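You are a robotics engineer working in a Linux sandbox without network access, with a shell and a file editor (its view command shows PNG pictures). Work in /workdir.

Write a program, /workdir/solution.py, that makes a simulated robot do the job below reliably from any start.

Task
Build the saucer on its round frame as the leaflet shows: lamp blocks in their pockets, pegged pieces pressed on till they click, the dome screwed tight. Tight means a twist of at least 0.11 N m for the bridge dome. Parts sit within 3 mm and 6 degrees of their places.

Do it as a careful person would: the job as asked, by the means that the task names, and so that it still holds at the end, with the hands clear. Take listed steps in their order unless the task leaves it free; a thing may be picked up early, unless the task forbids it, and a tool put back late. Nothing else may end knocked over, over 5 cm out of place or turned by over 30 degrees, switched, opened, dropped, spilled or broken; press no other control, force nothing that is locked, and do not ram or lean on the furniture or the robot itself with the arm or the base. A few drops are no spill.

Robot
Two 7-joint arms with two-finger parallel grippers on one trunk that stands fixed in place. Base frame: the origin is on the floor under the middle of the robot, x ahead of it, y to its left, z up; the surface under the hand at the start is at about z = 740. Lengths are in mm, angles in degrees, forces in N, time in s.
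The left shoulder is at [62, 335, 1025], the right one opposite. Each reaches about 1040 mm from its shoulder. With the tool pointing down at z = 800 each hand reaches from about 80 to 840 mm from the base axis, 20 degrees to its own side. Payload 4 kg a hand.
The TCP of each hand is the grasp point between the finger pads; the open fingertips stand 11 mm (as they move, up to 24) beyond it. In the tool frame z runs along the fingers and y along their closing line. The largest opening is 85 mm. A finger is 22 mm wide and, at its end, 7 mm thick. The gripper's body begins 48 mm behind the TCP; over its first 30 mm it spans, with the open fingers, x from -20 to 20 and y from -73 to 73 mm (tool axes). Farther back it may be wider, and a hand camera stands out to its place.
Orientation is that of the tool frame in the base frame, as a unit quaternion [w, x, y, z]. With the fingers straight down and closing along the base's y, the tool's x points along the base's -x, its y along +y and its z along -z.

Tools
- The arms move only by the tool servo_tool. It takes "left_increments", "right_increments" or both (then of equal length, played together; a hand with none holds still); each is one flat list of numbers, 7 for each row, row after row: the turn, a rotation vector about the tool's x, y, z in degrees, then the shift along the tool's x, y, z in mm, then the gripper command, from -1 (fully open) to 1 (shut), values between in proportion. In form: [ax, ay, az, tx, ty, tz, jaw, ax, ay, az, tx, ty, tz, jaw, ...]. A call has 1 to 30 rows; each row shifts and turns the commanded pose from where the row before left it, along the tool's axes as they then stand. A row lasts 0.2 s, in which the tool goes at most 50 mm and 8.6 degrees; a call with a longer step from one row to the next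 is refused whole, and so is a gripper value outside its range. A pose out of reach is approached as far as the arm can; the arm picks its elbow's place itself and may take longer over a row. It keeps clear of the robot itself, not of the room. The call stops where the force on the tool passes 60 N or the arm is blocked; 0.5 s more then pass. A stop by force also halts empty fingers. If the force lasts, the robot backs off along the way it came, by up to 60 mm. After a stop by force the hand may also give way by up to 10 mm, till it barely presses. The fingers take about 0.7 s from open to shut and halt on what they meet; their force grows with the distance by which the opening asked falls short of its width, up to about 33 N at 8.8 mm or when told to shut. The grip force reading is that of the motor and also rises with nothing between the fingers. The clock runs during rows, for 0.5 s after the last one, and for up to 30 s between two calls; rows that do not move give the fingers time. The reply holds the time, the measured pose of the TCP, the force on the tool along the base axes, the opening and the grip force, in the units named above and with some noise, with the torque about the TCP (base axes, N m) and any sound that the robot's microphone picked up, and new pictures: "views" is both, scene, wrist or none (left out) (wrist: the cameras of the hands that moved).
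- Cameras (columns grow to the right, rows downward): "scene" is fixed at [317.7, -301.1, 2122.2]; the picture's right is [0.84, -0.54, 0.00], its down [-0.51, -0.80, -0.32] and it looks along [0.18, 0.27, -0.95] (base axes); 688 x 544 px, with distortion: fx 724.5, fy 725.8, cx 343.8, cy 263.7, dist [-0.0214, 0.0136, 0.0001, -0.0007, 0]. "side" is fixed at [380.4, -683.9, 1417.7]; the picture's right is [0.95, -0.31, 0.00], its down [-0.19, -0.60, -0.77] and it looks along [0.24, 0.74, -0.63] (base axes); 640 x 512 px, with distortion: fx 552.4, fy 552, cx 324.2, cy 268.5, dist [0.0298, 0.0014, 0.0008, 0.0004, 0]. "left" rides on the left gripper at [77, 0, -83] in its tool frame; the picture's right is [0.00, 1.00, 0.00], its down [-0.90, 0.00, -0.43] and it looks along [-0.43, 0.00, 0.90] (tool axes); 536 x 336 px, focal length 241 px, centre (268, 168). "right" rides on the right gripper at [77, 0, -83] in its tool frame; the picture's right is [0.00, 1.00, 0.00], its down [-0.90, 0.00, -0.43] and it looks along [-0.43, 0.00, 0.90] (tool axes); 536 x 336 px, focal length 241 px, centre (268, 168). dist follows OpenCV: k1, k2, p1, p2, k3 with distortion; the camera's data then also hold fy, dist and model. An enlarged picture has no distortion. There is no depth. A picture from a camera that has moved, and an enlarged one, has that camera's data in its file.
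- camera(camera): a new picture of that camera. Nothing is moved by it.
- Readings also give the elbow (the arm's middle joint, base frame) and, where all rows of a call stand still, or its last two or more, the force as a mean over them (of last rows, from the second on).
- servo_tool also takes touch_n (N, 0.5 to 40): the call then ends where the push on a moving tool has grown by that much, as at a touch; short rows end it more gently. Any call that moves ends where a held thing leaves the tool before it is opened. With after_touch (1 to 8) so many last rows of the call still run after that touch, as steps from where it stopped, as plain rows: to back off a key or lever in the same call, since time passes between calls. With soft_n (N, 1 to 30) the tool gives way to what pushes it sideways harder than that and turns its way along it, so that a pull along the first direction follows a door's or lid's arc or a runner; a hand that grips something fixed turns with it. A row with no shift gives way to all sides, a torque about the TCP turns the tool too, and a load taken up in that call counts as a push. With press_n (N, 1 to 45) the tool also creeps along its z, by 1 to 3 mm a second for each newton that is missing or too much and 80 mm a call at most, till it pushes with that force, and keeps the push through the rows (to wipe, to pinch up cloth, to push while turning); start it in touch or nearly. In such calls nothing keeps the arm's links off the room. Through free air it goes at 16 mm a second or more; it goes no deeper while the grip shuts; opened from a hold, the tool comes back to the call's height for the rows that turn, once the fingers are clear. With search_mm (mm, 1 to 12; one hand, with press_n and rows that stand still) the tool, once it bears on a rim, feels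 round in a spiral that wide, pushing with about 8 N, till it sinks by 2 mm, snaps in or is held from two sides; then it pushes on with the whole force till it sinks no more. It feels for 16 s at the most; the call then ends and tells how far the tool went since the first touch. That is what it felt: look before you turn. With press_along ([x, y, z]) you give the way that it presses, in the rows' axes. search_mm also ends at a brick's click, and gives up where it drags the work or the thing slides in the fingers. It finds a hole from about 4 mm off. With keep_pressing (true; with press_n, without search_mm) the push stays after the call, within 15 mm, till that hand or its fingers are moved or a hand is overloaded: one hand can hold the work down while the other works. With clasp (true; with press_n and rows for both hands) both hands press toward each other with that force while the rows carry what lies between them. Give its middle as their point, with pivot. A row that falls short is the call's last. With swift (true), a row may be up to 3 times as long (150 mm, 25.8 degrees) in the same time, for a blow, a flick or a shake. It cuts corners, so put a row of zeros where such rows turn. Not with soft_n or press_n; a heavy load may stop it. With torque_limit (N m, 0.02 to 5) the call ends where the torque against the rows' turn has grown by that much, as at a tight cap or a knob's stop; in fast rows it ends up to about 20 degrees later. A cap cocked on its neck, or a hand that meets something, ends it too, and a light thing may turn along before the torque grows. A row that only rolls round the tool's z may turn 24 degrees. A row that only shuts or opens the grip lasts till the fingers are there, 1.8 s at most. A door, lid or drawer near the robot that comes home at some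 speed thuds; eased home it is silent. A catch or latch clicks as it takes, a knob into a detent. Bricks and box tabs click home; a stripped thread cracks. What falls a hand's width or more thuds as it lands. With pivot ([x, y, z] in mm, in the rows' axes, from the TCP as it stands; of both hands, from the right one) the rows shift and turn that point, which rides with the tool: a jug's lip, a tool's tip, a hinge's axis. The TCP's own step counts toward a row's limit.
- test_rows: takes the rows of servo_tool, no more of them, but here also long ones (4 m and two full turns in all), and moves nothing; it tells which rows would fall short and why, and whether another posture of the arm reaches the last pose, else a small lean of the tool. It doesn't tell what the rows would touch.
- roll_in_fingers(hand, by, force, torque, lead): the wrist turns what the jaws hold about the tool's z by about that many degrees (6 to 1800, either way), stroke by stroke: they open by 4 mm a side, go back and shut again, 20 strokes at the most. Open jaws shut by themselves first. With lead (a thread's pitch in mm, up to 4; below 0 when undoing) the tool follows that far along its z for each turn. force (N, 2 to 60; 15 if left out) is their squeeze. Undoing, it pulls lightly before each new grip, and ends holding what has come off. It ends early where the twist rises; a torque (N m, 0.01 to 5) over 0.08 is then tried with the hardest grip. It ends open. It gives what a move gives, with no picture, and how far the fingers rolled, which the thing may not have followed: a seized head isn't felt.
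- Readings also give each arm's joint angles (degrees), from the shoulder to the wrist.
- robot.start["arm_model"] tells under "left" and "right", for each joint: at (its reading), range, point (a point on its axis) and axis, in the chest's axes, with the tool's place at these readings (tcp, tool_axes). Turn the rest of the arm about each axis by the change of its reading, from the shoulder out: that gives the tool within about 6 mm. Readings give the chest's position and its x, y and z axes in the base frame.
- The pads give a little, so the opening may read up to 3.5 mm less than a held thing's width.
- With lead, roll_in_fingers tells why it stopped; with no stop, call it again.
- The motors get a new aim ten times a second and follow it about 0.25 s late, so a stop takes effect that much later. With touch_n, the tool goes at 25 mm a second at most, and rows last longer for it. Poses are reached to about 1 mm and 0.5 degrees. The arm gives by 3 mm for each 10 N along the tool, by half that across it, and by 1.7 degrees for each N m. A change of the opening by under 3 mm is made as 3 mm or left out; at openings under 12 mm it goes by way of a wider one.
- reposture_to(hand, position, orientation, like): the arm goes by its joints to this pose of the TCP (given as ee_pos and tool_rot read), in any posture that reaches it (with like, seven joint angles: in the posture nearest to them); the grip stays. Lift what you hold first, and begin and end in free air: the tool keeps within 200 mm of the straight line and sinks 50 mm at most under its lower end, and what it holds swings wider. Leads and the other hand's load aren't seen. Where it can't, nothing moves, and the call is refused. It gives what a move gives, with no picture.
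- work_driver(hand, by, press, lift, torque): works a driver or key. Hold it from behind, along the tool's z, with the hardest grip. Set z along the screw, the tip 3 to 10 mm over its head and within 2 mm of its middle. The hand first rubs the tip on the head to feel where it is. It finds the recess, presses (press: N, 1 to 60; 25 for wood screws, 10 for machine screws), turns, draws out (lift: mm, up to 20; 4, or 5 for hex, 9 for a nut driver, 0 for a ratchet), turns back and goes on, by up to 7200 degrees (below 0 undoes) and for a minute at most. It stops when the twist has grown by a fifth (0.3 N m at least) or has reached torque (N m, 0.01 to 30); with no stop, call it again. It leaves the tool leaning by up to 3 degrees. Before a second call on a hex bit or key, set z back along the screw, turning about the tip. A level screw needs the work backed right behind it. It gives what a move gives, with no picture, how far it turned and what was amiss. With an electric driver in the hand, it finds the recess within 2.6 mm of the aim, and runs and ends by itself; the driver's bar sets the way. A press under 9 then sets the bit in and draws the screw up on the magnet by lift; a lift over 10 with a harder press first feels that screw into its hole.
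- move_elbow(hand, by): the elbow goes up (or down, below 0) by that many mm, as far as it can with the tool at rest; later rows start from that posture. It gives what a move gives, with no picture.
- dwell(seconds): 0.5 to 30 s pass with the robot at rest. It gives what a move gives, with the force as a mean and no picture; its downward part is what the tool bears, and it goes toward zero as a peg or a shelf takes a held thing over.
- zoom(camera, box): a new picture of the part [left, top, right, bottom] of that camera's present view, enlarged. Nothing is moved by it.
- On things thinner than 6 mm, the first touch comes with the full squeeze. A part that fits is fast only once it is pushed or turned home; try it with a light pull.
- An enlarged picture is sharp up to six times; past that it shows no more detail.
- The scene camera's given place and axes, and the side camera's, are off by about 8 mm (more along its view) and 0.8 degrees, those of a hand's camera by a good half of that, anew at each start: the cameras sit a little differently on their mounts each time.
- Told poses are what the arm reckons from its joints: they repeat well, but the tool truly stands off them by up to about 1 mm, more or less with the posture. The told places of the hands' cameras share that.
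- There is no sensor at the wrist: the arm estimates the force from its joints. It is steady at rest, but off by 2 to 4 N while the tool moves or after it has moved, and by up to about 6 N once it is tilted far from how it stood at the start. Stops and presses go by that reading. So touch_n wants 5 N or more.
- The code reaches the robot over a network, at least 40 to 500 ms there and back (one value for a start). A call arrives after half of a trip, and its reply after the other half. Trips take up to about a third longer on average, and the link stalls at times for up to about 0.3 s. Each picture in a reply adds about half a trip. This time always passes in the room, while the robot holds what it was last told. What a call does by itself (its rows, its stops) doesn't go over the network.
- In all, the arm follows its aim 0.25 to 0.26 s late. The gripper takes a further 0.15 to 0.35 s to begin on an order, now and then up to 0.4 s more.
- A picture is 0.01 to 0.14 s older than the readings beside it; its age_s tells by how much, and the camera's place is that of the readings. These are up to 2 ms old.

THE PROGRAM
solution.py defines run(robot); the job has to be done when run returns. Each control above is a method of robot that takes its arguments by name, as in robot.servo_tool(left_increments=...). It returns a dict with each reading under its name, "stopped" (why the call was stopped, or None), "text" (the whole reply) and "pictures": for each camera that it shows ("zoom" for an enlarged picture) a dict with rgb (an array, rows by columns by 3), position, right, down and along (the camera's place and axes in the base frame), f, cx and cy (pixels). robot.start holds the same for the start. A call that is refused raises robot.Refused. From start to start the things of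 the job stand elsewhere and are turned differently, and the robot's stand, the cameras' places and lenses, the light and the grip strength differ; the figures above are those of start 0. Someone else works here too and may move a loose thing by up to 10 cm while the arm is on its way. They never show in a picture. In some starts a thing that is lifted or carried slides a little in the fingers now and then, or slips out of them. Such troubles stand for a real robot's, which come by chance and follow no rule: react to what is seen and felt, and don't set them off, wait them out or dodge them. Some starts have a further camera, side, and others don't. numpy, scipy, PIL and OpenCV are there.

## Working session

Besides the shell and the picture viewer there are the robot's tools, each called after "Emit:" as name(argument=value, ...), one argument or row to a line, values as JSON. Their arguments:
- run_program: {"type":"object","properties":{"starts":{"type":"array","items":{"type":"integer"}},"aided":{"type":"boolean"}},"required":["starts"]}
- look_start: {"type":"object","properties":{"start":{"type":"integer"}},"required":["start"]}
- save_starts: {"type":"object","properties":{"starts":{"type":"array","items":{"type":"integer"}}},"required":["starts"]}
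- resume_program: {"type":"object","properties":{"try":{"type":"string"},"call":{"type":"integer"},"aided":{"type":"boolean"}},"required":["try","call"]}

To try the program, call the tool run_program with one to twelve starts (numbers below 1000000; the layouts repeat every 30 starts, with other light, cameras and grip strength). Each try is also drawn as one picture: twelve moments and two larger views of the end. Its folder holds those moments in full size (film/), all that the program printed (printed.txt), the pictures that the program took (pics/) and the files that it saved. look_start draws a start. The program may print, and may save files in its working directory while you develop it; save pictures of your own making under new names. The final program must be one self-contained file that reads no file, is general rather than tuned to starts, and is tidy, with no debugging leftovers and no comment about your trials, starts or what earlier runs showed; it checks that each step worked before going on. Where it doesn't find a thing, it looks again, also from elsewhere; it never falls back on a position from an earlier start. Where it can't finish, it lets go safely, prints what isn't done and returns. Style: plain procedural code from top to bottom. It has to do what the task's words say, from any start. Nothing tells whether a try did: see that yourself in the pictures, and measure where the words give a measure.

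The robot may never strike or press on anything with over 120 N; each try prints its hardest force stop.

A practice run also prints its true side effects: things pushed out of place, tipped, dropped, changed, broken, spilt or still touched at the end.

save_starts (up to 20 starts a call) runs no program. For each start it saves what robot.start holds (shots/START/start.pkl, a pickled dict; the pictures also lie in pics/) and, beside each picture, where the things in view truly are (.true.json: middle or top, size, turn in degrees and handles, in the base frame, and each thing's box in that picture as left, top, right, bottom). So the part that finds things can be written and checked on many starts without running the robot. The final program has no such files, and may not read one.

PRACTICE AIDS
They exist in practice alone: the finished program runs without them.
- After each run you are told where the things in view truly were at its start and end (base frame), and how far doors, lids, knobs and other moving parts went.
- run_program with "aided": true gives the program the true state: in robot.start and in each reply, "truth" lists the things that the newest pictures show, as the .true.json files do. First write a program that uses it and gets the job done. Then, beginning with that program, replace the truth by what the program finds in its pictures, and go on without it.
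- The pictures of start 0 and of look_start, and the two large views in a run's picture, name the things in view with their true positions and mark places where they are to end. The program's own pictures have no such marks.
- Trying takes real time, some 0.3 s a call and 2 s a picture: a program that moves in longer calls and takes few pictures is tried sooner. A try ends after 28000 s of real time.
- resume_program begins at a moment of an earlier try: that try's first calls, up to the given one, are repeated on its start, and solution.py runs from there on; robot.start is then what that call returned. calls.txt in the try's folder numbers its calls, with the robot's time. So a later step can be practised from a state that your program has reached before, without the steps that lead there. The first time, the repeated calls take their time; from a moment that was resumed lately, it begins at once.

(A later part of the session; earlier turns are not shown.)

```bash
cd /workdir && grep -n -A60 '^16 wedge' runs/030_start716/notes.txt | cut -c1-260; echo ------; grep -n -A90 '^16 wedge' runs/030_start778/notes.txt | cut -c1-260
```

```text
388:16 wedge t 890.1 cpu 72
389-    inspect wedge right 0.84 [0.56, 0.56, 0.53, 0.52, 0.44, 0.43, 0.43, 0.39] [414.71, -394.04, 756.37] 88.12
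390-    mat 0.89 [0.0, -0.02]
391-    sits 474.36 -22.93 173.96
392-    detour [('right', 27.5, 12.0, [292.0, -191.0, 895.0], 65), ('left', 26, 10, [409.0, -230.0, 750.0], 0)]
393-    pregrasp right 12.0 33.5 12.33 0.86 [0.01, -0.19, 0.02]
394-    down stopped in row 6 (right hand): the force on the tool changed by as much as was asked; the commanded pose now lies on the row's line, as far along as the tool got [0.01, 0.49, 0.88] [0.4, 1.7, -0.8]
395-    gap 27.1 27.5 [1.6, 1.8, -1.3]
396-    held 27.1 0.85 [-0.41, 0.4, 1.39] [0.41, 0.03, -0.32]
397-    held 27.1 0.63 [0.75, 0.11, -0.19] [0.31, -0.16, -0.48]
398-    pregrasp left 10 40 64.84 0.51 [-0.97, 0.84, -2.05]
399-    down None [-0.7, -0.47, -0.33] [-0.6, 0.2, 3.0]
400-    gap 26.4 26 [0.8, 0.6, 3.2]
401-    held 26.4 0.68 [0.37, -0.07, -1.15] [0.06, -0.2, -0.75]
402-    held 26.4 0.77 [0.61, 0.03, -0.65] [-0.07, 0.73, 0.07]
403-    lowered None [-0.22, -0.52, 1.92] [-0.5, -0.6, 3.2] 9.47 0.0
404-    inspect wedge right 0.9 [0.9, 0.9, 0.57, 0.57, 0.56, 0.56, 0.54, 0.53] [369.03, -160.09, 771.4] 0.59
405-    sits 285.53 -7.87 120.48
406-    pregrasp right 0 42 0.11 0.86 [0.32, -0.81, 0.32]
407-    down None [0.01, -0.59, -0.47] [3.2, 1.4, -1.5]
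408-    gap 25.9 26 [3.1, 1.0, -1.2]
409-    held 25.9 0.86 [-0.59, -0.03, 0.07] [-0.34, 1.3, 0.17]
410-    !! stopped servo_tool stopped in row 20 (right hand): the held thing left the tool; the commanded pose is now the measured one
411-wedge: the arm was stopped on its way
412-it slipped out of the fingers
413-    inspect wedge right 0.13 [] [369.18, -160.96, 771.47] 1.37
414-    found frame 0.82 [468.53, 62.11, 751.01] -1.03 0.56
415-    found tower 0.95 [413.33, -281.19, 779.36] 1.18
416-    found dome 0.81 [626.72, -337.24, 746.14] 2.72
417-    found beacon 0.8 [667.25, 42.92, 746.17] 2.51
418-    other lies 0.61 0.56
419-    inspect wedge right 0.61 [0.36, 0.37, 0.42, 0.45, 0.43, 0.42, 0.36, 0.36, 0.39, 0.35, 0.5, 0.44, 0.39, 0.37, 0.45, 0.47, 0.46, 0.42, 0.38, 0.4, 0.4, 0.48, 0.5, 0.48, 0.43, 0.38, 0.32, 0.33, 0.32, 0.34, 0.33, 0.38, 0.43, 0.43, 0.5, 0.45, 0.39, 0.31, 0.3
420-    other lies 0.57 0.57
421-    inspect wedge right 0.57 [0.48, 0.44, 0.43, 0.5, 0.49, 0.44, 0.45, 0.43, 0.44, 0.48, 0.49, 0.45, 0.44, 0.43, 0.41, 0.48, 0.47, 0.45, 0.43, 0.44, 0.4, 0.45, 0.49, 0.44, 0.46, 0.41, 0.42, 0.43, 0.5, 0.41, 0.38, 0.4, 0.48, 0.47, 0.48, 0.47, 0.43, 0.46, 0.
422-    other lies 0.58 0.5
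423-    inspect wedge right 0.58 [0.21, 0.2, 0.2, 0.24, 0.24, 0.19, 0.25, 0.22, 0.22, 0.13, 0.19, 0.19, 0.4, 0.39, 0.35, 0.42, 0.42, 0.37, 0.39, 0.43, 0.42, 0.4, 0.46, 0.44, 0.29, 0.23, 0.21, 0.26, 0.31, 0.19, 0.22, 0.31, 0.37, 0.38, 0.35, 0.28, 0.29, 0.27, 0.
424-    other lies 0.57 0.56
425-    inspect wedge left 0.57 [0.5, 0.56, 0.52, 0.53, 0.53, 0.52, 0.54, 0.54, 0.53, 0.55, 0.49, 0.5, 0.49, 0.49, 0.53, 0.52, 0.49, 0.48, 0.5, 0.51, 0.53, 0.51, 0.53, 0.47, 0.44, 0.44, 0.5, 0.51, 0.53, 0.5, 0.5, 0.51, 0.54, 0.51, 0.47, 0.41, 0.46, 0.48, 0.54,
426-    other lies 0.51 0.53
427-    inspect wedge left 0.51 [0.32, 0.46, 0.48, 0.49, 0.45, 0.36, 0.38, 0.41, 0.46, 0.53, 0.44, 0.41, 0.48, 0.47, 0.47, 0.48, 0.52, 0.44, 0.45, 0.45, 0.48, 0.49, 0.48, 0.5, 0.39, 0.43, 0.4, 0.39, 0.43, 0.38, 0.31, 0.33, 0.44, 0.5, 0.5, 0.47, 0.48, 0.45, 0.4
428-    found frame 0.87 [468.77, 61.74, 750.33] -1.01 0.64
429-    found tower 0.94 [413.65, -281.54, 777.2] 0.8
430-    found dome 0.86 [627.47, -337.56, 746.46] 0.45
431-    found beacon 0.8 [667.38, 42.67, 746.57] 0.45
432-    other lies 0.48 0.49
433-    inspect wedge right 0.48 [0.35, 0.35, 0.38, 0.44, 0.44, 0.41, 0.35, 0.34, 0.38, 0.36, 0.45, 0.39, 0.34, 0.33, 0.4, 0.45, 0.42, 0.41, 0.33, 0.35, 0.38, 0.4, 0.45, 0.38, 0.43, 0.38, 0.33, 0.34, 0.3, 0.28, 0.33, 0.34, 0.36, 0.39, 0.46, 0.43, 0.38, 0.32, 0
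434-    other lies 0.56 0.58
435-    inspect wedge left 0.56 [0.49, 0.53, 0.52, 0.52, 0.52, 0.48, 0.51, 0.54, 0.55, 0.53, 0.54, 0.51, 0.49, 0.52, 0.53, 0.5, 0.5, 0.49, 0.46, 0.52, 0.54, 0.55, 0.53, 0.46, 0.46, 0.5, 0.48, 0.51, 0.55, 0.51, 0.47, 0.51, 0.55, 0.55, 0.49, 0.5, 0.52, 0.51, 0.5
436-    other lies 0.57 0.57
437-    inspect wedge left 0.57 [0.32, 0.12, 0.08, 0.05, 0.13, 0.28, 0.22, 0.19, 0.1, -0.03, 0.05, 0.13, 0.57, 0.4, 0.43, 0.43, 0.42, 0.4, 0.4, 0.43, 0.44, 0.42, 0.37, 0.39, 0.23, 0.33, 0.14, 0.12, 0.08, 0.18, 0.2, 0.25, 0.32, 0.22, 0.19, 0.16, 0.32, 0.31, 0.2
438-wedge: it was not found
439-    found frame 0.82 [468.79, 62.21, 751.21] -1.05 0.56
440-    found tower 0.92 [413.45, -281.63, 777.04] 1.61
441-    found dome 0.82 [626.64, -337.49, 746.29] 2.71
442-    found beacon 0.79 [667.46, 42.68, 746.06] 2.08
443-    other lies 0.6 0.52
444-    inspect wedge right 0.6 [0.33, 0.31, 0.31, 0.31, 0.33, 0.29, 0.3, 0.27, 0.29, 0.26, 0.38, 0.27, 0.37, 0.35, 0.39, 0.4, 0.41, 0.4, 0.36, 0.4, 0.42, 0.41, 0.48, 0.42, 0.37, 0.32, 0.22, 0.27, 0.3, 0.23, 0.29, 0.37, 0.41, 0.42, 0.41, 0.39, 0.37, 0.25, 0.25
445-    other lies 0.59 0.58
446-    inspect wedge right 0.59 [0.48, 0.43, 0.45, 0.51, 0.49, 0.46, 0.45, 0.43, 0.44, 0.48, 0.49, 0.45, 0.43, 0.41, 0.42, 0.48, 0.47, 0.46, 0.43, 0.42, 0.41, 0.44, 0.5, 0.45, 0.45, 0.43, 0.41, 0.44, 0.5, 0.42, 0.37, 0.38, 0.47, 0.5, 0.52, 0.47, 0.46, 0.48, 0
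447-    other lies 0.52 0.49
448-    inspect wedge right 0.52 [0.36, 0.33, 0.39, 0.41, 0.41, 0.4, 0.37, 0.32, 0.4, 0.33, 0.47, 0.42, 0.37, 0.33, 0.4, 0.42, 0.41, 0.43, 0.33, 0.39, 0.37, 0.42, 0.45, 0.44, 0.43, 0.36, 0.31, 0.31, 0.29, 0.25, 0.29, 0.34, 0.39, 0.4, 0.44, 0.42, 0.39, 0.3, 0.2
------
427:16 wedge t 1173.4 cpu 81
428-    inspect wedge right 0.88 [0.88, 0.88, 0.62, 0.61, 0.61, 0.6, 0.58, 0.53] [382.4, -333.77, 770.79] 2.28
429-    mat 0.83 [0.28, 0.0]
430-    sits 407.69 -8.57 89.37
431-    pregrasp right 0 42 0.16 0.88 [-0.25, 0.08, 1.1]
432-    down None [0.81, -0.39, -1.08] [1.6, 0.7, 1.6]
433-    gap 26.0 26 [0.7, -0.2, 1.5]
434-    !! stopped servo_tool stopped in row 4 (right hand): the held thing left the tool; the commanded pose is now the measured one
435-wedge: it slipped out of the fingers
436-    inspect wedge right 0.9 [0.9, 0.9, 0.63, 0.61, 0.6, 0.6, 0.58, 0.56] [382.83, -335.59, 771.2] 1.73
437-    mat 0.83 [-0.19, 0.0]
438-    sits 409.01 -8.14 88.94
439-    pregrasp right 0 42 0.11 0.91 [0.4, 0.19, 0.86]
440-    down None [-0.65, 0.23, -0.02] [0.2, -1.6, 0.2]
441-    gap 26.0 26 [-0.6, -1.9, 0.4]
442-    held 26.0 0.82 [-0.32, 0.08, 0.25] [-0.14, 0.04, 0.08]
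443-    !! stopped servo_tool stopped in row 20 (right hand): the held thing left the tool; the commanded pose is now the measured one
444-wedge: the arm was stopped on its way
445-it slipped out of the fingers
446-    inspect wedge right 0.18 [] [385.1, -335.84, 772.36] 7.64
447-    found frame 0.88 [517.7, 9.67, 749.65] 0.62 0.58
448-    found tower 0.89 [544.79, -339.69, 777.96] 0.32
449-    found dome 0.8 [673.22, -253.0, 747.48] 8.07
450-    found beacon 0.81 [796.15, -256.2, 746.31] 1.42
451-    other lies 0.57 0.53
452-    inspect wedge right 0.57 [0.31, 0.37, 0.4, 0.31, 0.29, 0.33, 0.27, 0.34, 0.3, 0.23, 0.3, 0.26, 0.51, 0.48, 0.42, 0.39, 0.42, 0.41, 0.42, 0.46, 0.48, 0.46, 0.52, 0.51, 0.38, 0.33, 0.32, 0.28, 0.23, 0.28, 0.3, 0.39, 0.43, 0.41, 0.44, 0.44, 0.46, 0.43, 0.
453-    other lies 0.65 0.66
454-    inspect wedge right 0.65 [0.43, 0.48, 0.32, 0.27, 0.29, 0.31, 0.37, 0.44, 0.35, 0.27, 0.23, 0.25, 0.37, 0.43, 0.4, 0.36, 0.38, 0.37, 0.43, 0.38, 0.37, 0.38, 0.37, 0.4, 0.42, 0.42, 0.43, 0.31, 0.29, 0.23, 0.35, 0.38, 0.43, 0.39, 0.34, 0.36, 0.5, 0.66, 0
455-    found wedge 0.47 [590.9, -109.43, 776.96] 88.15
456-    other lies 0.61 0.7
457-    inspect wedge right 0.61 [0.43, 0.45, 0.33, 0.28, 0.25, 0.27, 0.36, 0.43, 0.36, 0.15, 0.17, 0.22, 0.46, 0.45, 0.42, 0.39, 0.37, 0.37, 0.43, 0.41, 0.39, 0.39, 0.39, 0.42, 0.32, 0.48, 0.43, 0.35, 0.28, 0.22, 0.31, 0.37, 0.33, 0.4, 0.27, 0.28, 0.48, 0.7, 
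458-    reposture_to left
459-    reposture_to right
460-    found frame 0.9 [519.0, 9.92, 750.32] 0.63 0.58
461-    found tower 0.88 [543.83, -339.34, 778.56] 0.52
462-    found dome 0.76 [673.66, -252.13, 747.0] 11.83
463-    found beacon 0.7 [797.29, -255.74, 746.69] 6.17
464-    other lies 0.63 0.59
465-    inspect wedge right 0.63 [0.26, 0.35, 0.32, 0.2, 0.26, 0.23, 0.26, 0.32, 0.23, 0.16, 0.23, 0.19, 0.5, 0.49, 0.39, 0.38, 0.41, 0.4, 0.43, 0.49, 0.51, 0.46, 0.5, 0.48, 0.23, 0.27, 0.37, 0.18, 0.22, 0.25, 0.28, 0.37, 0.4, 0.33, 0.29, 0.35, 0.4, 0.4, 0.28,
466-    found wedge 0.52 [588.45, -86.04, 773.59] 78.0
467-    other lies 0.64 0.61
468-    inspect wedge right 0.64 [0.18, 0.27, 0.31, 0.16, 0.19, 0.17, 0.22, 0.3, 0.18, 0.14, 0.21, 0.12, 0.49, 0.44, 0.36, 0.37, 0.38, 0.39, 0.39, 0.45, 0.48, 0.41, 0.42, 0.43, 0.14, 0.24, 0.29, 0.13, 0.1, 0.21, 0.27, 0.37, 0.34, 0.29, 0.32, 0.24, 0.37, 0.32, 
469-    sits 99.27 -9.51 86.36
470-    slide right [6.0, -10.39, 0.0] 0.0 None [0.05, 1.06, -4.06] [2.0, 0.6, 1.3]
471-    slid None [6.15, -6.74, -0.96] [-3.1, 2.3, 8.4]
472-    other lies 0.63 0.53
473-    inspect wedge right 0.63 [0.22, 0.3, 0.3, 0.2, 0.26, 0.23, 0.27, 0.3, 0.24, 0.19, 0.23, 0.24, 0.5, 0.46, 0.41, 0.39, 0.4, 0.42, 0.41, 0.47, 0.49, 0.46, 0.51, 0.47, 0.32, 0.3, 0.37, 0.18, 0.24, 0.28, 0.28, 0.36, 0.42, 0.35, 0.31, 0.36, 0.46, 0.38, 0.3, 
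474-    mat 0.69 [-0.69, -0.0]
475-    sits 97.22 -5.1 83.43
476-    detour [('right', 27.5, 30.0, [341.0, -212.0, 895.0], 65), ('left', 26, 10, [458.0, -250.0, 750.0], 0)]
477-    pregrasp right 30.0 43.5 15.48 0.47 [0.7, 0.04, -0.25]
478-    down stopped in row 4 (right hand): the force on the tool changed by as much as was asked; the commanded pose now lies on the row's line, as far along as the tool got [-0.1, -3.05, 9.6] [0.5, -0.7, -1.1]
479-    gap 44.0 27.5 [0.5, -0.7, -1.1]
480-wedge: the fingers met something
481-    other lies 0.65 0.62
482-    inspect wedge right 0.65 [0.18, 0.25, 0.31, 0.17, 0.2, 0.14, 0.2, 0.25, 0.19, 0.11, 0.16, 0.11, 0.47, 0.43, 0.36, 0.38, 0.35, 0.37, 0.39, 0.46, 0.48, 0.4, 0.46, 0.44, 0.19, 0.24, 0.28, 0.09, 0.1, 0.22, 0.26, 0.37, 0.34, 0.31, 0.32, 0.33, 0.38, 0.33, 0.
483-    mat 0.71 [-0.02, 0.0]
484-    sits 97.92 -9.16 85.14
485-    slide right [6.0, -10.39, 0.0] 0.0 None [0.23, 0.53, -3.8] [-0.8, 0.2, 0.9]
486-    slid None [6.13, -7.17, -1.6] [-2.3, 1.5, 5.9]
487-    other lies 0.67 0.69
488-    inspect wedge right 0.67 [0.22, 0.44, 0.33, 0.2, 0.25, 0.2, 0.26, 0.33, 0.29, 0.13, 0.2, 0.16, 0.45, 0.4, 0.36, 0.35, 0.34, 0.4, 0.39, 0.41, 0.44, 0.4, 0.42, 0.41, 0.19, 0.23, 0.3, 0.19, 0.13, 0.25, 0.24, 0.38, 0.39, 0.35, 0.3, 0.29, 0.4, 0.29, 0.25, 0
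489-    mat 0.71 [0.06, 0.0]
490-    sits 105.8 -10.27 86.17
491-    slide right [-0.0, -12.0, 0.0] 0.0 None [0.02, 0.81, -2.85] [-0.7, 1.5, 3.2]
492-    slid None [-0.18, -10.69, -4.75] [-0.4, 0.9, 4.3]
493-    other lies 0.62 0.62
494-    inspect wedge right 0.62 [0.45, 0.46, 0.34, 0.35, 0.35, 0.35, 0.37, 0.45, 0.33, 0.38, 0.36, 0.37, 0.44, 0.39, 0.37, 0.35, 0.35, 0.36, 0.4, 0.4, 0.3, 0.35, 0.35, 0.39, 0.4, 0.45, 0.39, 0.36, 0.33, 0.33, 0.36, 0.34, 0.29, 0.35, 0.4, 0.39, 0.45, 0.62, 0.3
495-    found frame 0.88 [517.84, 9.76, 749.62] 0.63 0.59
496-    found tower 0.89 [544.94, -339.56, 778.0] 0.22
497-    found dome 0.82 [673.29, -253.45, 747.45] 9.96
498-    found beacon 0.82 [796.25, -256.69, 746.37] 1.37
499-    other lies 0.6 0.54
500-    inspect wedge right 0.6 [0.36, 0.4, 0.3, 0.29, 0.29, 0.31, 0.36, 0.53, 0.31, 0.34, 0.25, 0.34, 0.38, 0.35, 0.36, 0.33, 0.33, 0.3, 0.34, 0.36, 0.29, 0.34, 0.33, 0.36, 0.42, 0.36, 0.36, 0.33, 0.26, 0.25, 0.3, 0.43, 0.33, 0.34, 0.35, 0.4, 0.41, 0.54, 0.33
501-    other lies 0.58 0.73
502-    inspect wedge right 0.58 [0.31, 0.44, 0.39, 0.31, 0.34, 0.3, 0.36, 0.32, 0.34, 0.2, 0.24, 0.21, 0.5, 0.44, 0.4, 0.42, 0.42, 0.43, 0.4, 0.42, 0.45, 0.45, 0.46, 0.47, 0.34, 0.34, 0.38, 0.27, 0.23, 0.28, 0.36, 0.4, 0.4, 0.4, 0.42, 0.31, 0.4, 0.44, 0.34, 0
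503-    inspect wedge right 0.26 [0.26, 0.23, 0.21, 0.21, 0.18] [634.9, -602.93, 761.69] 105.22
504-    other lies 0.54 0.71
505-    inspect wedge right 0.54 [0.26, 0.36, 0.37, 0.28, 0.32, 0.29, 0.35, 0.31, 0.36, 0.27, 0.21, 0.24, 0.48, 0.39, 0.38, 0.43, 0.42, 0.42, 0.39, 0.4, 0.45, 0.45, 0.45, 0.48, 0.34, 0.39, 0.33, 0.28, 0.24, 0.25, 0.36, 0.41, 0.38, 0.38, 0.37, 0.26, 0.4, 0.43, 
506-    other lies 0.54 0.58
507-    inspect wedge right 0.54 [0.34, 0.44, 0.54, 0.53, 0.47, 0.41, 0.43, 0.45, 0.53, 0.54, 0.52, 0.41, 0.49, 0.55, 0.54, 0.54, 0.52, 0.46, 0.49, 0.48, 0.55, 0.54, 0.52, 0.5, 0.41, 0.42, 0.49, 0.57, 0.52, 0.38, 0.37, 0.38, 0.48, 0.49, 0.47, 0.45, 0.46, 0.52,
508-    other lies 0.56 0.56
509-    inspect wedge right 0.56 [0.49, 0.45, 0.51, 0.52, 0.56, 0.53, 0.55, 0.54, 0.54, 0.53, 0.52, 0.5, 0.49, 0.5, 0.5, 0.53, 0.53, 0.51, 0.53, 0.5, 0.48, 0.48, 0.51, 0.52, 0.41, 0.49, 0.42, 0.47, 0.51, 0.47, 0.49, 0.48, 0.53, 0.55, 0.46, 0.49, 0.44, 0.43, 0.
510-    reposture_to left
511-    reposture_to left
512-    reposture_to right
513-    found frame 0.9 [518.8, 10.13, 750.48] 0.63 0.58
514-    found tower 0.86 [543.79, -339.08, 778.98] 0.74
515-    found dome 0.77 [673.19, -252.62, 746.48] 3.05
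516-    found beacon 0.73 [796.54, -255.93, 746.65] 4.62
517-    other lies 0.59 0.54
```

View /workdir/runs/030_start716/film.png

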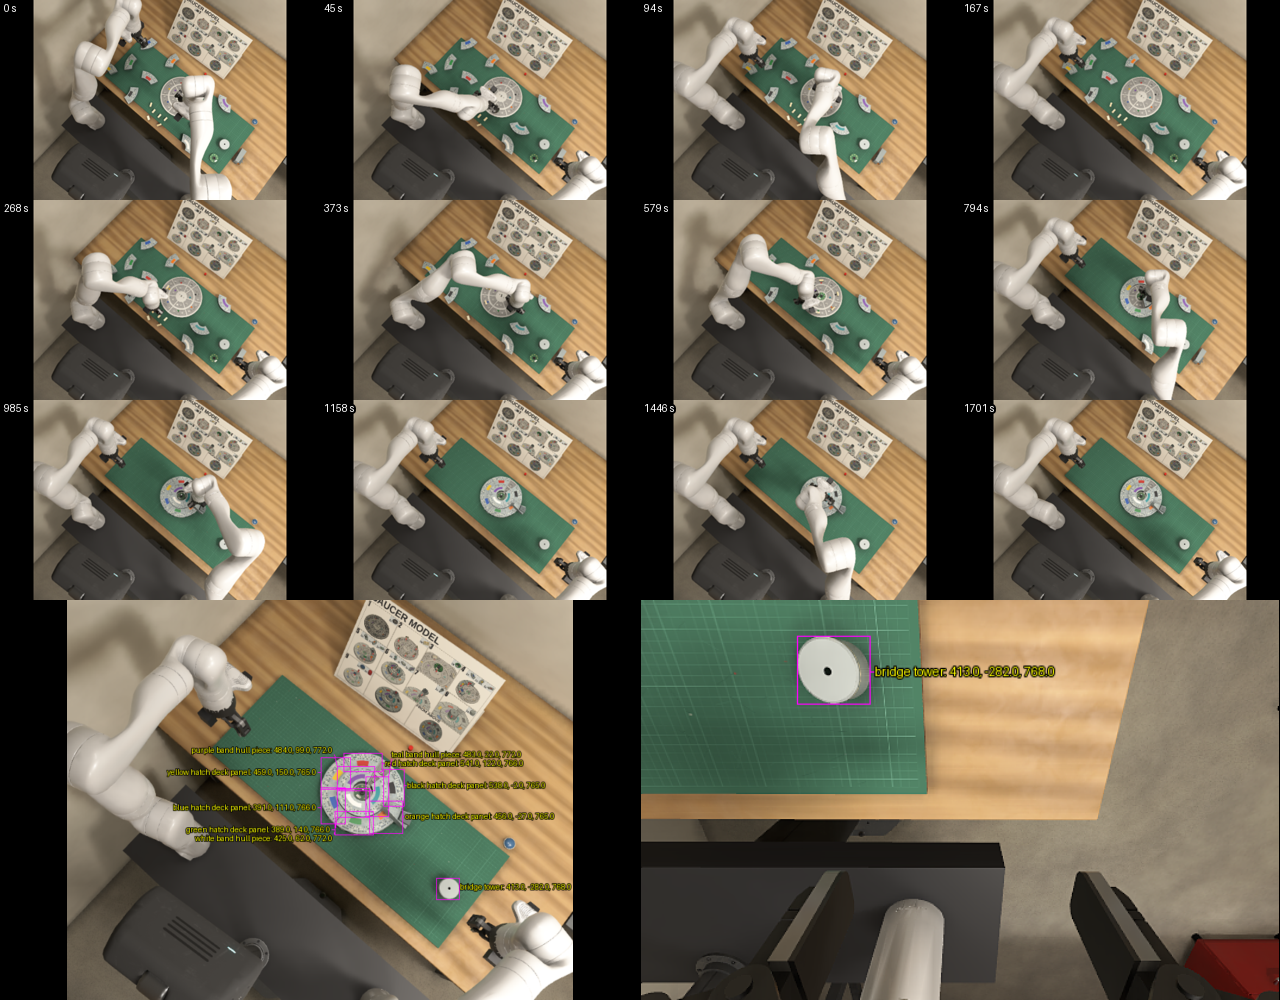

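View /workdir/runs/030_start778/film.png

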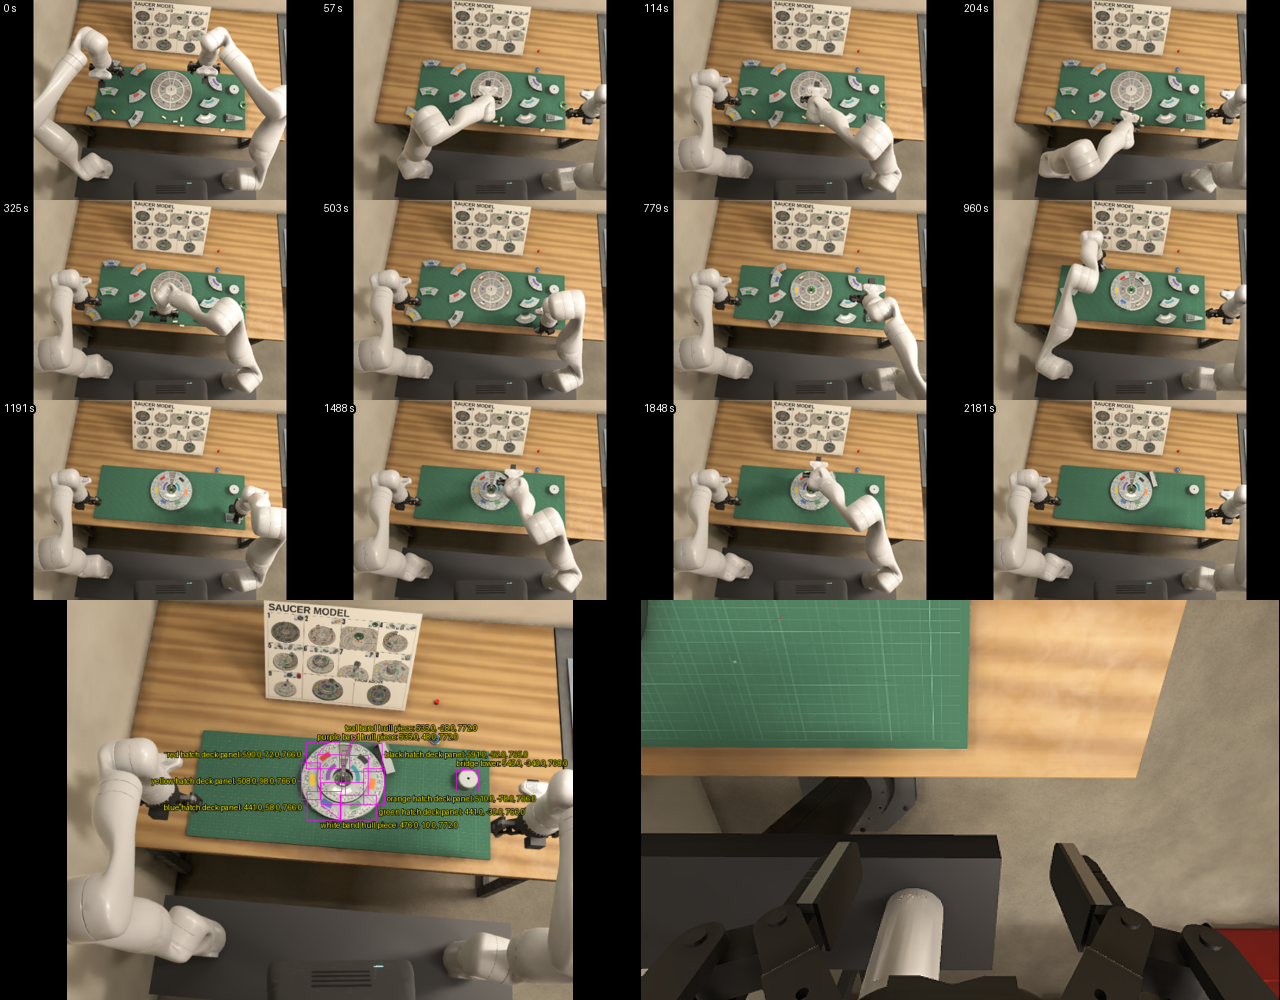

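```bash
cd /workdir && cat src/10_geom.py src/20_arm.py src/30_move.py src/40_cam.py
```

```text
"""Builds the saucer model on its frame, in the order of the leaflet.

Every part is found and measured with the hand cameras by fitting its edges.  Poses are 4 x 4
matrices in the base frame; lengths are in mm, angles in degrees.
"""
import functools
import itertools

import cv2
import numpy as np
from scipy import ndimage
from scipy.spatial import cKDTree
from scipy.spatial.transform import Rotation

HANDS = ("left", "right")
UP = np.array([0.0, 0.0, 1.0])
S = {}  # all that is known about the robot and the table in this run


class Failed(Exception):
    """A step that did not work."""


def attempt(step, *arguments):
    """Takes a step and tells whether it worked.  If not, it prints why."""
    try:
        step(*arguments)
    except Failed as trouble:
        print(trouble)
        return False
    return True


# ---------------------------------------------------------------- poses

def unit(v):
    return np.asarray(v, float) / max(np.linalg.norm(v), 1e-9)


def turn(vector):
    """The pose that turns by a rotation vector."""
    T = np.eye(4)
    T[:3, :3] = cv2.Rodrigues(np.radians(np.asarray(vector, float)))[0]
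    return T


def yaw(angle):
    return turn([0, 0, angle])


def shift(x, y=None, z=None):
    T = np.eye(4)
    T[:3, 3] = x if y is None else (x, y, z)
    return T


def inv(T):
    I = np.eye(4)
    I[:3, :3] = T[:3, :3].T
    I[:3, 3] = -T[:3, :3].T @ T[:3, 3]
    return I


def apply(T, points):
    return np.asarray(points, float) @ T[:3, :3].T + T[:3, 3]


def placed(T, position):
    """The orientation of T at another position."""
    T = T.copy()
    T[:3, 3] = position
    return T


def about(point, vector):
    """The motion that turns by a rotation vector about a point."""
    return shift(point) @ turn(vector) @ shift(-np.asarray(point, float))


def rotvec(T):
    return Rotation.from_matrix(T[:3, :3]).as_rotvec(degrees=True)


def angle_between(a, b):
    return np.degrees(np.arctan2(np.linalg.norm(np.cross(a, b)), np.dot(a, b)))


def tilt(T):
    """How far the z axis of a pose leans from the vertical."""
    return angle_between(T[:3, 2], UP)


def heading(v):
    return np.degrees(np.arctan2(v[1], v[0]))


def wrap(angle, period=360):
    return (angle + period / 2) % period - period / 2


def polar(r, angle, z=0.0):
    r, angle, z = np.broadcast_arrays(r, np.radians(angle), z)
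    return np.stack([r * np.cos(angle), r * np.sin(angle), z], -1).astype(float)


def blend(A, B, share):
    """The pose that lies a share of the way from A to B."""
    return placed(A @ turn(share * rotvec(inv(A) @ B)), A[:3, 3] + share * (B[:3, 3] - A[:3, 3]))


def distance(A, B):
    """How far apart two poses are, in mm and in degrees."""
    return np.linalg.norm(A[:3, 3] - B[:3, 3]), np.linalg.norm(rotvec(inv(A) @ B))


DOWN = turn([0, 180, 0])  # fingers down, camera towards the robot


# ---------------------------------------------------------------- arm model

LEAN = 6  # how far the elbows are kept leaning outwards


def joints(hand):
    return np.array(S["reply"][hand + "_joint angles"], float)


def forward(hand, q):
    """The tool pose at joint angles q, with a point on each joint and its axis."""
    model = S["arms"][hand]
    T, points, axes = S["chest"], [], []
    for point, axis, angle in zip(model["point"], model["axis"], q - model["at"]):
        points.append(T[:3, :3] @ point + T[:3, 3])
        axes.append(T[:3, :3] @ axis)
        step = turn(axis * angle)
        step[:3, 3] = point - step[:3, :3] @ point
        T = T @ step
    return T @ model["tool"], np.array(points), np.array(axes)


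def elbow_lean(hand, q):
    """How far the elbow leans outwards from the top of its circle."""
    points = forward(hand, q)[1]
    along = unit(points[5] - points[1])
    top = unit(UP - along * along[2])
    out = np.cross(top, along) * (1 if hand == "left" else -1)
    return np.degrees(np.arctan2((points[3] - points[1]) @ out, (points[3] - points[1]) @ top))


def joint_step(hand, q, goal, lean=None):
    """One least-squares step of the joints towards a pose, and the miss before it."""
    T, points, axes = forward(hand, q)
    error = np.r_[(goal[:3, 3] - T[:3, 3]) / 1000, np.radians(rotvec(goal @ inv(T)))]
    J = np.r_[np.cross(axes, (T[:3, 3] - points) / 1000).T, axes.T]
    step = np.degrees(J.T @ np.linalg.solve(J @ J.T + 1e-5 * np.eye(6), error))
    if lean is not None:
        free = np.linalg.svd(J)[2][-1]
        now = elbow_lean(hand, q)
        rate = elbow_lean(hand, q + free) - now
        step = step + free * np.clip((lean - now) * rate / (rate ** 2 + 0.02), -15, 15)
    return q + step * min(1, 25 / max(np.abs(step).max(), 1e-9)), np.linalg.norm(error)


def joint_room(hand, q):
    """The smallest distance of a joint from the end of its range."""
    low, high = S["arms"][hand]["range"].T
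    return min((q - low).min(), (high - q).min(), q[3] - 8)


def within_reach(hand, T, spare=0):
    arm = S["arms"][hand]
    span = np.linalg.norm(T[..., :3, 3] - arm["hand_length"] * T[..., :3, 2] - arm["shoulder"], axis=-1)
    return (265 < span) & (span < arm["length"] - 5 - spare)


def posture(hand, T):
    """Joint angles with the elbow up that put the tool at T, or None."""
    if not within_reach(hand, T):
        return None
    arm = S["arms"][hand]
    wrist = T[:3, 3] - arm["hand_length"] * T[:3, 2]
    q = np.array([0.0, 35, 0, 75, 0, 65, 0])
    side = forward(hand, q)[2][0, 2]
    q[0] = side * heading(wrist - arm["shoulder"])
    now, _, axes = forward(hand, q)
    q[6] = rotvec(T @ inv(now)) @ axes[6]
    for _ in range(25):
        before = q
        q, miss = joint_step(hand, q, T, LEAN)
        if miss < 1e-3 and np.abs(q - before).max() < 0.5:
            q[6] = wrap(q[6])
            return q
    return None


def follow(hand, q, poses, lean=LEAN):
    """The joint angles after the tool has gone through the poses, and the least room on the way.

    Without a lean, the elbow wanders as it does when the arm is left to itself.
    """
    room, start = joint_room(hand, q), forward(hand, q)[0]
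    for goal in poses:
        mm, degrees = distance(start, goal)
        count = int(max(mm / 60, degrees / 20)) + 1
        for share in np.arange(1, count + 1) / count:
            T = blend(start, goal, share)
            if not within_reach(hand, T):
                return q, -90.0
            for _ in range(4):
                q, miss = joint_step(hand, q, T, lean)
                if miss < 0.01:
                    break
            room = min(room, joint_room(hand, q))
        start = goal
    return q, room


def read_arms(start):
    S["chest"] = shift(start["chest position"])
    S["chest"][:3, :3] = np.array(start["chest axes"]).T
    S["arms"] = {}
    for hand in HANDS:
        told = start["arm_model"][hand]
        arm = {key: np.array(told[key], float) for key in ("at", "range", "point")}
        arm["axis"] = np.array([unit(axis) for axis in told["axis"]])
        arm["tool"] = shift(told["tcp"])
        arm["tool"][:3, :3] = Rotation.from_matrix(np.array(told["tool_axes"]).T).as_matrix()
        shoulder, elbow, wrist = arm["point"][[1, 3, 5]]
        arm["shoulder"] = apply(S["chest"], shoulder)
        arm["length"] = np.linalg.norm(elbow - shoulder) + np.linalg.norm(wrist - elbow)
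        arm["hand_length"] = np.linalg.norm(told["tcp"] - wrist)
        S["arms"][hand] = arm


# ---------------------------------------------------------------- moving

def tool(hand):
    """The measured pose of a hand's TCP."""
    w, x, y, z = S["reply"][hand + "_tool_rot"]
    T = shift(S["reply"][hand + "_ee_pos"])
    T[:3, :3] = Rotation.from_quat([x, y, z, w]).as_matrix()
    return T


def gap(hand):
    return S["reply"][hand + "_finger_gap"]


def force(hand):
    return np.array(S["reply"][hand + "_ft_force"], float)


def call(name, **arguments):
    """Runs a control of the robot and keeps its readings."""
    try:
        reply = getattr(S["robot"], name)(**arguments)
    except S["robot"].Refused as refusal:
        raise Failed(f"{name} was refused: {refusal}")
    S["reply"] = {**S["reply"], **reply}
    sounds = [line for line in reply["text"].splitlines() if line.startswith("heard")]
    S["heard"] += sounds
    S["popped"] |= any("pop" in sound for sound in sounds)
    log(name, arguments, reply)  # dev
    return reply


def send(hand, rows, **options):
    """Plays rows of (turn, shift) with the present opening.  Returns the last reply."""
    jaw = float(np.clip(1 - S["opening"][hand] / 42.5, -1, 1))
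    for first in range(0, len(rows), 30):
        flat = [float(v) for row in rows[first:first + 30] for v in (*row, jaw)]
        reply = call("servo_tool", **{hand + "_increments": flat}, views="none", **options)
        if reply["stopped"]:
            break
    return reply


def still(count):
    return [np.zeros(6)] * count


def move(hand, poses, step=45.0, rest=0, opening=None, **options):
    """Takes the tool straight through the poses.  Tells whether it got to the last one."""
    if opening is not None:
        S["opening"][hand] = opening
    rows, start = [], S["aim"][hand]
    for goal in poses:
        mm, degrees = distance(start, goal)
        if mm < 0.01 and degrees < 0.01:
            continue
        count = int(max(mm / step, degrees / min(8.0, step / 3))) + 1
        stops = [blend(start, goal, i / count) for i in range(count + 1)]
        rows += [np.r_[rotvec(D), D[:3, 3]] for D in (inv(a) @ b for a, b in zip(stops, stops[1:]))]
        start = goal
    reply = send(hand, rows + still(rest) or still(1), **options)
    mm, degrees = distance(tool(hand), start)
    arrived = not reply["stopped"] and mm < 4 and degrees < 2
    S["aim"][hand] = start if arrived else tool(hand)
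    return arrived


def routes(start, goal):
    """The two ways round from one tool pose to another, each as a list of poses."""
    lean_a, lean_b = (turn(unit(np.cross(-UP, T[:3, 2])) * angle_between(-UP, T[:3, 2])) for T in (start, goal))
    from_yaw, to_yaw = (heading((inv(L) @ T)[:3, 0]) for L, T in ((lean_a, start), (lean_b, goal)))
    short = wrap(to_yaw - from_yaw)
    for angle in (short, short - np.copysign(360, short)):
        count = int(abs(angle) / 60) + 1
        yield [placed(blend(lean_a, lean_b, s) @ yaw(s * angle) @ inv(lean_a) @ start,
                      start[:3, 3] + s * (goal[:3, 3] - start[:3, 3]))
               for s in np.arange(1, count + 1) / count]


def best_route(hand, q, start, goal):
    """The route that keeps the joints in their ranges: its poses, the last joint angles, the room."""
    best = None
    for poses in routes(start, goal):
        end, room = follow(hand, q, poses)
        if best is None or room > best[2] + 1:
            best = poses, end, room
        if room > 12:
            break
    return best


def raise_elbow(hand):
    """Brings the elbow back towards the top of its circle where it has wandered off."""
    points, lean = forward(hand, joints(hand))[1], elbow_lean(hand, joints(hand))
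    along = unit(points[5] - points[1])
    radius = np.linalg.norm(np.cross(points[3] - points[1], along)) * np.hypot(*along[:2])
    rise = radius * (np.cos(np.radians(LEAN)) - np.cos(np.radians(lean)))
    if abs(lean) > 18 and rise > 4:
        call("move_elbow", hand=hand, by=float(rise))


def swing(hand, poses, rest=0, **options):
    """Takes the tool through many poses, in stretches between which the elbow is brought back up."""
    while poses:
        raise_elbow(hand)
        q, count = joints(hand), 0
        while count < len(poses) and (count < 4 or count > len(poses) - 3 or abs(elbow_lean(hand, q)) < 26):
            q = follow(hand, q, poses[count:count + 1], None)[0]
            count += 1
        stretch, poses = poses[:count], poses[count:]
        if not move(hand, stretch, rest=0 if poses else rest, **options) and S["reply"]["stopped"]:
            raise Failed("the arm was stopped on its way")


def over_things(poses, points):
    """A path in short steps, each raised till some points that ride with the tool pass over all that is known."""
    path = poses[:1]
    for start, goal in zip(poses, poses[1:]):
        mm, degrees = distance(start, goal)
        count = int(max(mm / 22, degrees / 7.5)) + 1
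        path += [blend(start, goal, (i + 1) / count) for i in range(count)]
    known, relief = obstacles(), np.full((400, 400), S["table"])
    np.maximum.at(relief, tuple(np.clip(known[:, :2].T // 5 + [[0], [200]], 0, 399).astype(int)), known[:, 2])
    relief = ndimage.maximum_filter(relief, 7)
    heights = []
    for T in path:
        x, y, z = apply(T, points).T
        under = relief[tuple(np.clip([x // 5, y // 5 + 200], 0, 399).astype(int))]
        heights.append(T[2, 3] + max((under + 12 - z).max(), 0))
    return [placed(T, [*T[:2, 3], z]) for T, z in zip(path, ndimage.maximum_filter1d(heights, 3))]


def travel(hand, goal, height=0.0, load=(), **options):
    """Goes to a pose through free air, no lower than a height.  The load is points of a thing in the hand."""
    start = S["aim"][hand]
    lifted = [placed(T, [*T[:2, 3], max(T[2, 3], height)]) for T in (start, goal)]
    q = follow(hand, joints(hand), lifted[:1])[0]
    poses, _, room = best_route(hand, q, *lifted)
    if room < 2 and posture(hand, lifted[1]) is not None and reposture(hand, goal):
        poses, lifted[0] = lifted[1:], S["aim"][hand]
    opening = max(gap(hand), options.get("opening", 0))
    poses = over_things(lifted[:1] + poses, np.concatenate([hand_points(opening), np.reshape(load, (-1, 3))]))
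    swing(hand, poses + [goal], **options)


def reposture(hand, goal):
    """Swings the arm by its joints to its usual posture, well above a pose."""
    here = S["aim"][hand]
    move(hand, [placed(here, [*here[:2, 3], max(here[2, 3], S["table"] + 200)])])
    above = placed(goal, [*goal[:2, 3], max(goal[2, 3], S["table"] + 200)])
    for _ in range(8):
        q = posture(hand, above)
        if q is not None:
            x, y, z, w = Rotation.from_matrix(above[:3, :3]).as_quat()
            try:
                call("reposture_to", hand=hand, position=above[:3, 3].tolist(),
                     orientation=[float(w), float(x), float(y), float(z)], like=np.clip(q, -174, 174).tolist())
            except Failed:
                return False
            S["aim"][hand] = tool(hand)
            return True
        above = shift(-15 * unit(above[:3, 3] - S["arms"][hand]["shoulder"])) @ above
    return False


# ---------------------------------------------------------------- cameras

MOUNT = shift(77, 0, -83) @ turn([0, -25.5, 0]) @ yaw(90)  # a hand camera in its tool frame
WIDTH, HEIGHT, FOCAL = 536, 336, 240.7


def camera_pose(view):
    return view["tool"] @ S["mount"][view["hand"]]


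def project(view, points):
    """The pixels of points in the base frame."""
    d = apply(inv(camera_pose(view)), points)
    return view["centre"] + view["f"] * d[..., :2] / np.maximum(d[..., 2:], 1)


def picture(hand, box):
    """An enlarged picture of a part of a hand camera's view."""
    shot = S["robot"].zoom(camera=hand, box=[float(v) for v in box])["pictures"]["zoom"]
    told = shift(shot["position"])
    told[:3, :3] = Rotation.from_matrix(np.stack([shot["right"], shot["down"], shot["along"]], 1)).as_matrix()
    return {"hand": hand, "tool": told @ inv(MOUNT), "read": tool(hand), "gap": gap(hand), "rgb": shot["rgb"],
            "f": shot["f"], "centre": np.array([shot["cx"], shot["cy"]]) - 0.5}


def picture_of(hand, points, margin):
    """A picture that takes in some points and a margin around them, as far as the camera's view allows."""
    size = np.array([WIDTH, HEIGHT])
    whole = {"hand": hand, "tool": tool(hand), "f": FOCAL, "centre": size / 2}
    pixels = project(whole, points)
    spare = margin * FOCAL / np.linalg.norm(np.mean(points, 0) - camera_pose(whole)[:3, 3])
    low, high = np.clip(pixels.min(0) - spare, 0, size), np.clip(pixels.max(0) + spare, 0, size)
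    extent = size * np.clip(((high - low) / size).max(), 0.17, 1)
    corner = np.clip((low + high - extent) / 2, 0, size - extent)
    return picture(hand, np.round([*corner, *(corner + extent)]))


def looking(point, far, facing, lean=25.5):
    """The tool pose whose camera has a point a little above the middle of its view.

    With the usual lean the camera looks straight down; facing is the tool's yaw.
    """
    T = yaw(facing) @ turn([0, lean, 0]) @ DOWN
    sight = (T @ MOUNT)[:3, :3] @ unit([0, -0.12, 1])
    return placed(T @ MOUNT, point - far * sight) @ inv(MOUNT)


def leaned_into_reach(hand, T, point, most=45):
    """A tool pose tipped about a point towards the shoulder, or away from it, until the arm gets there."""
    axis = unit(np.cross(UP, S["arms"][hand]["shoulder"] - T[:3, 3]))
    for angle in sorted(range(-most, most + 1, 3), key=abs):
        tipped = about(point, angle * axis) @ T
        if within_reach(hand, tipped, 12):
            return tipped
    return T
```

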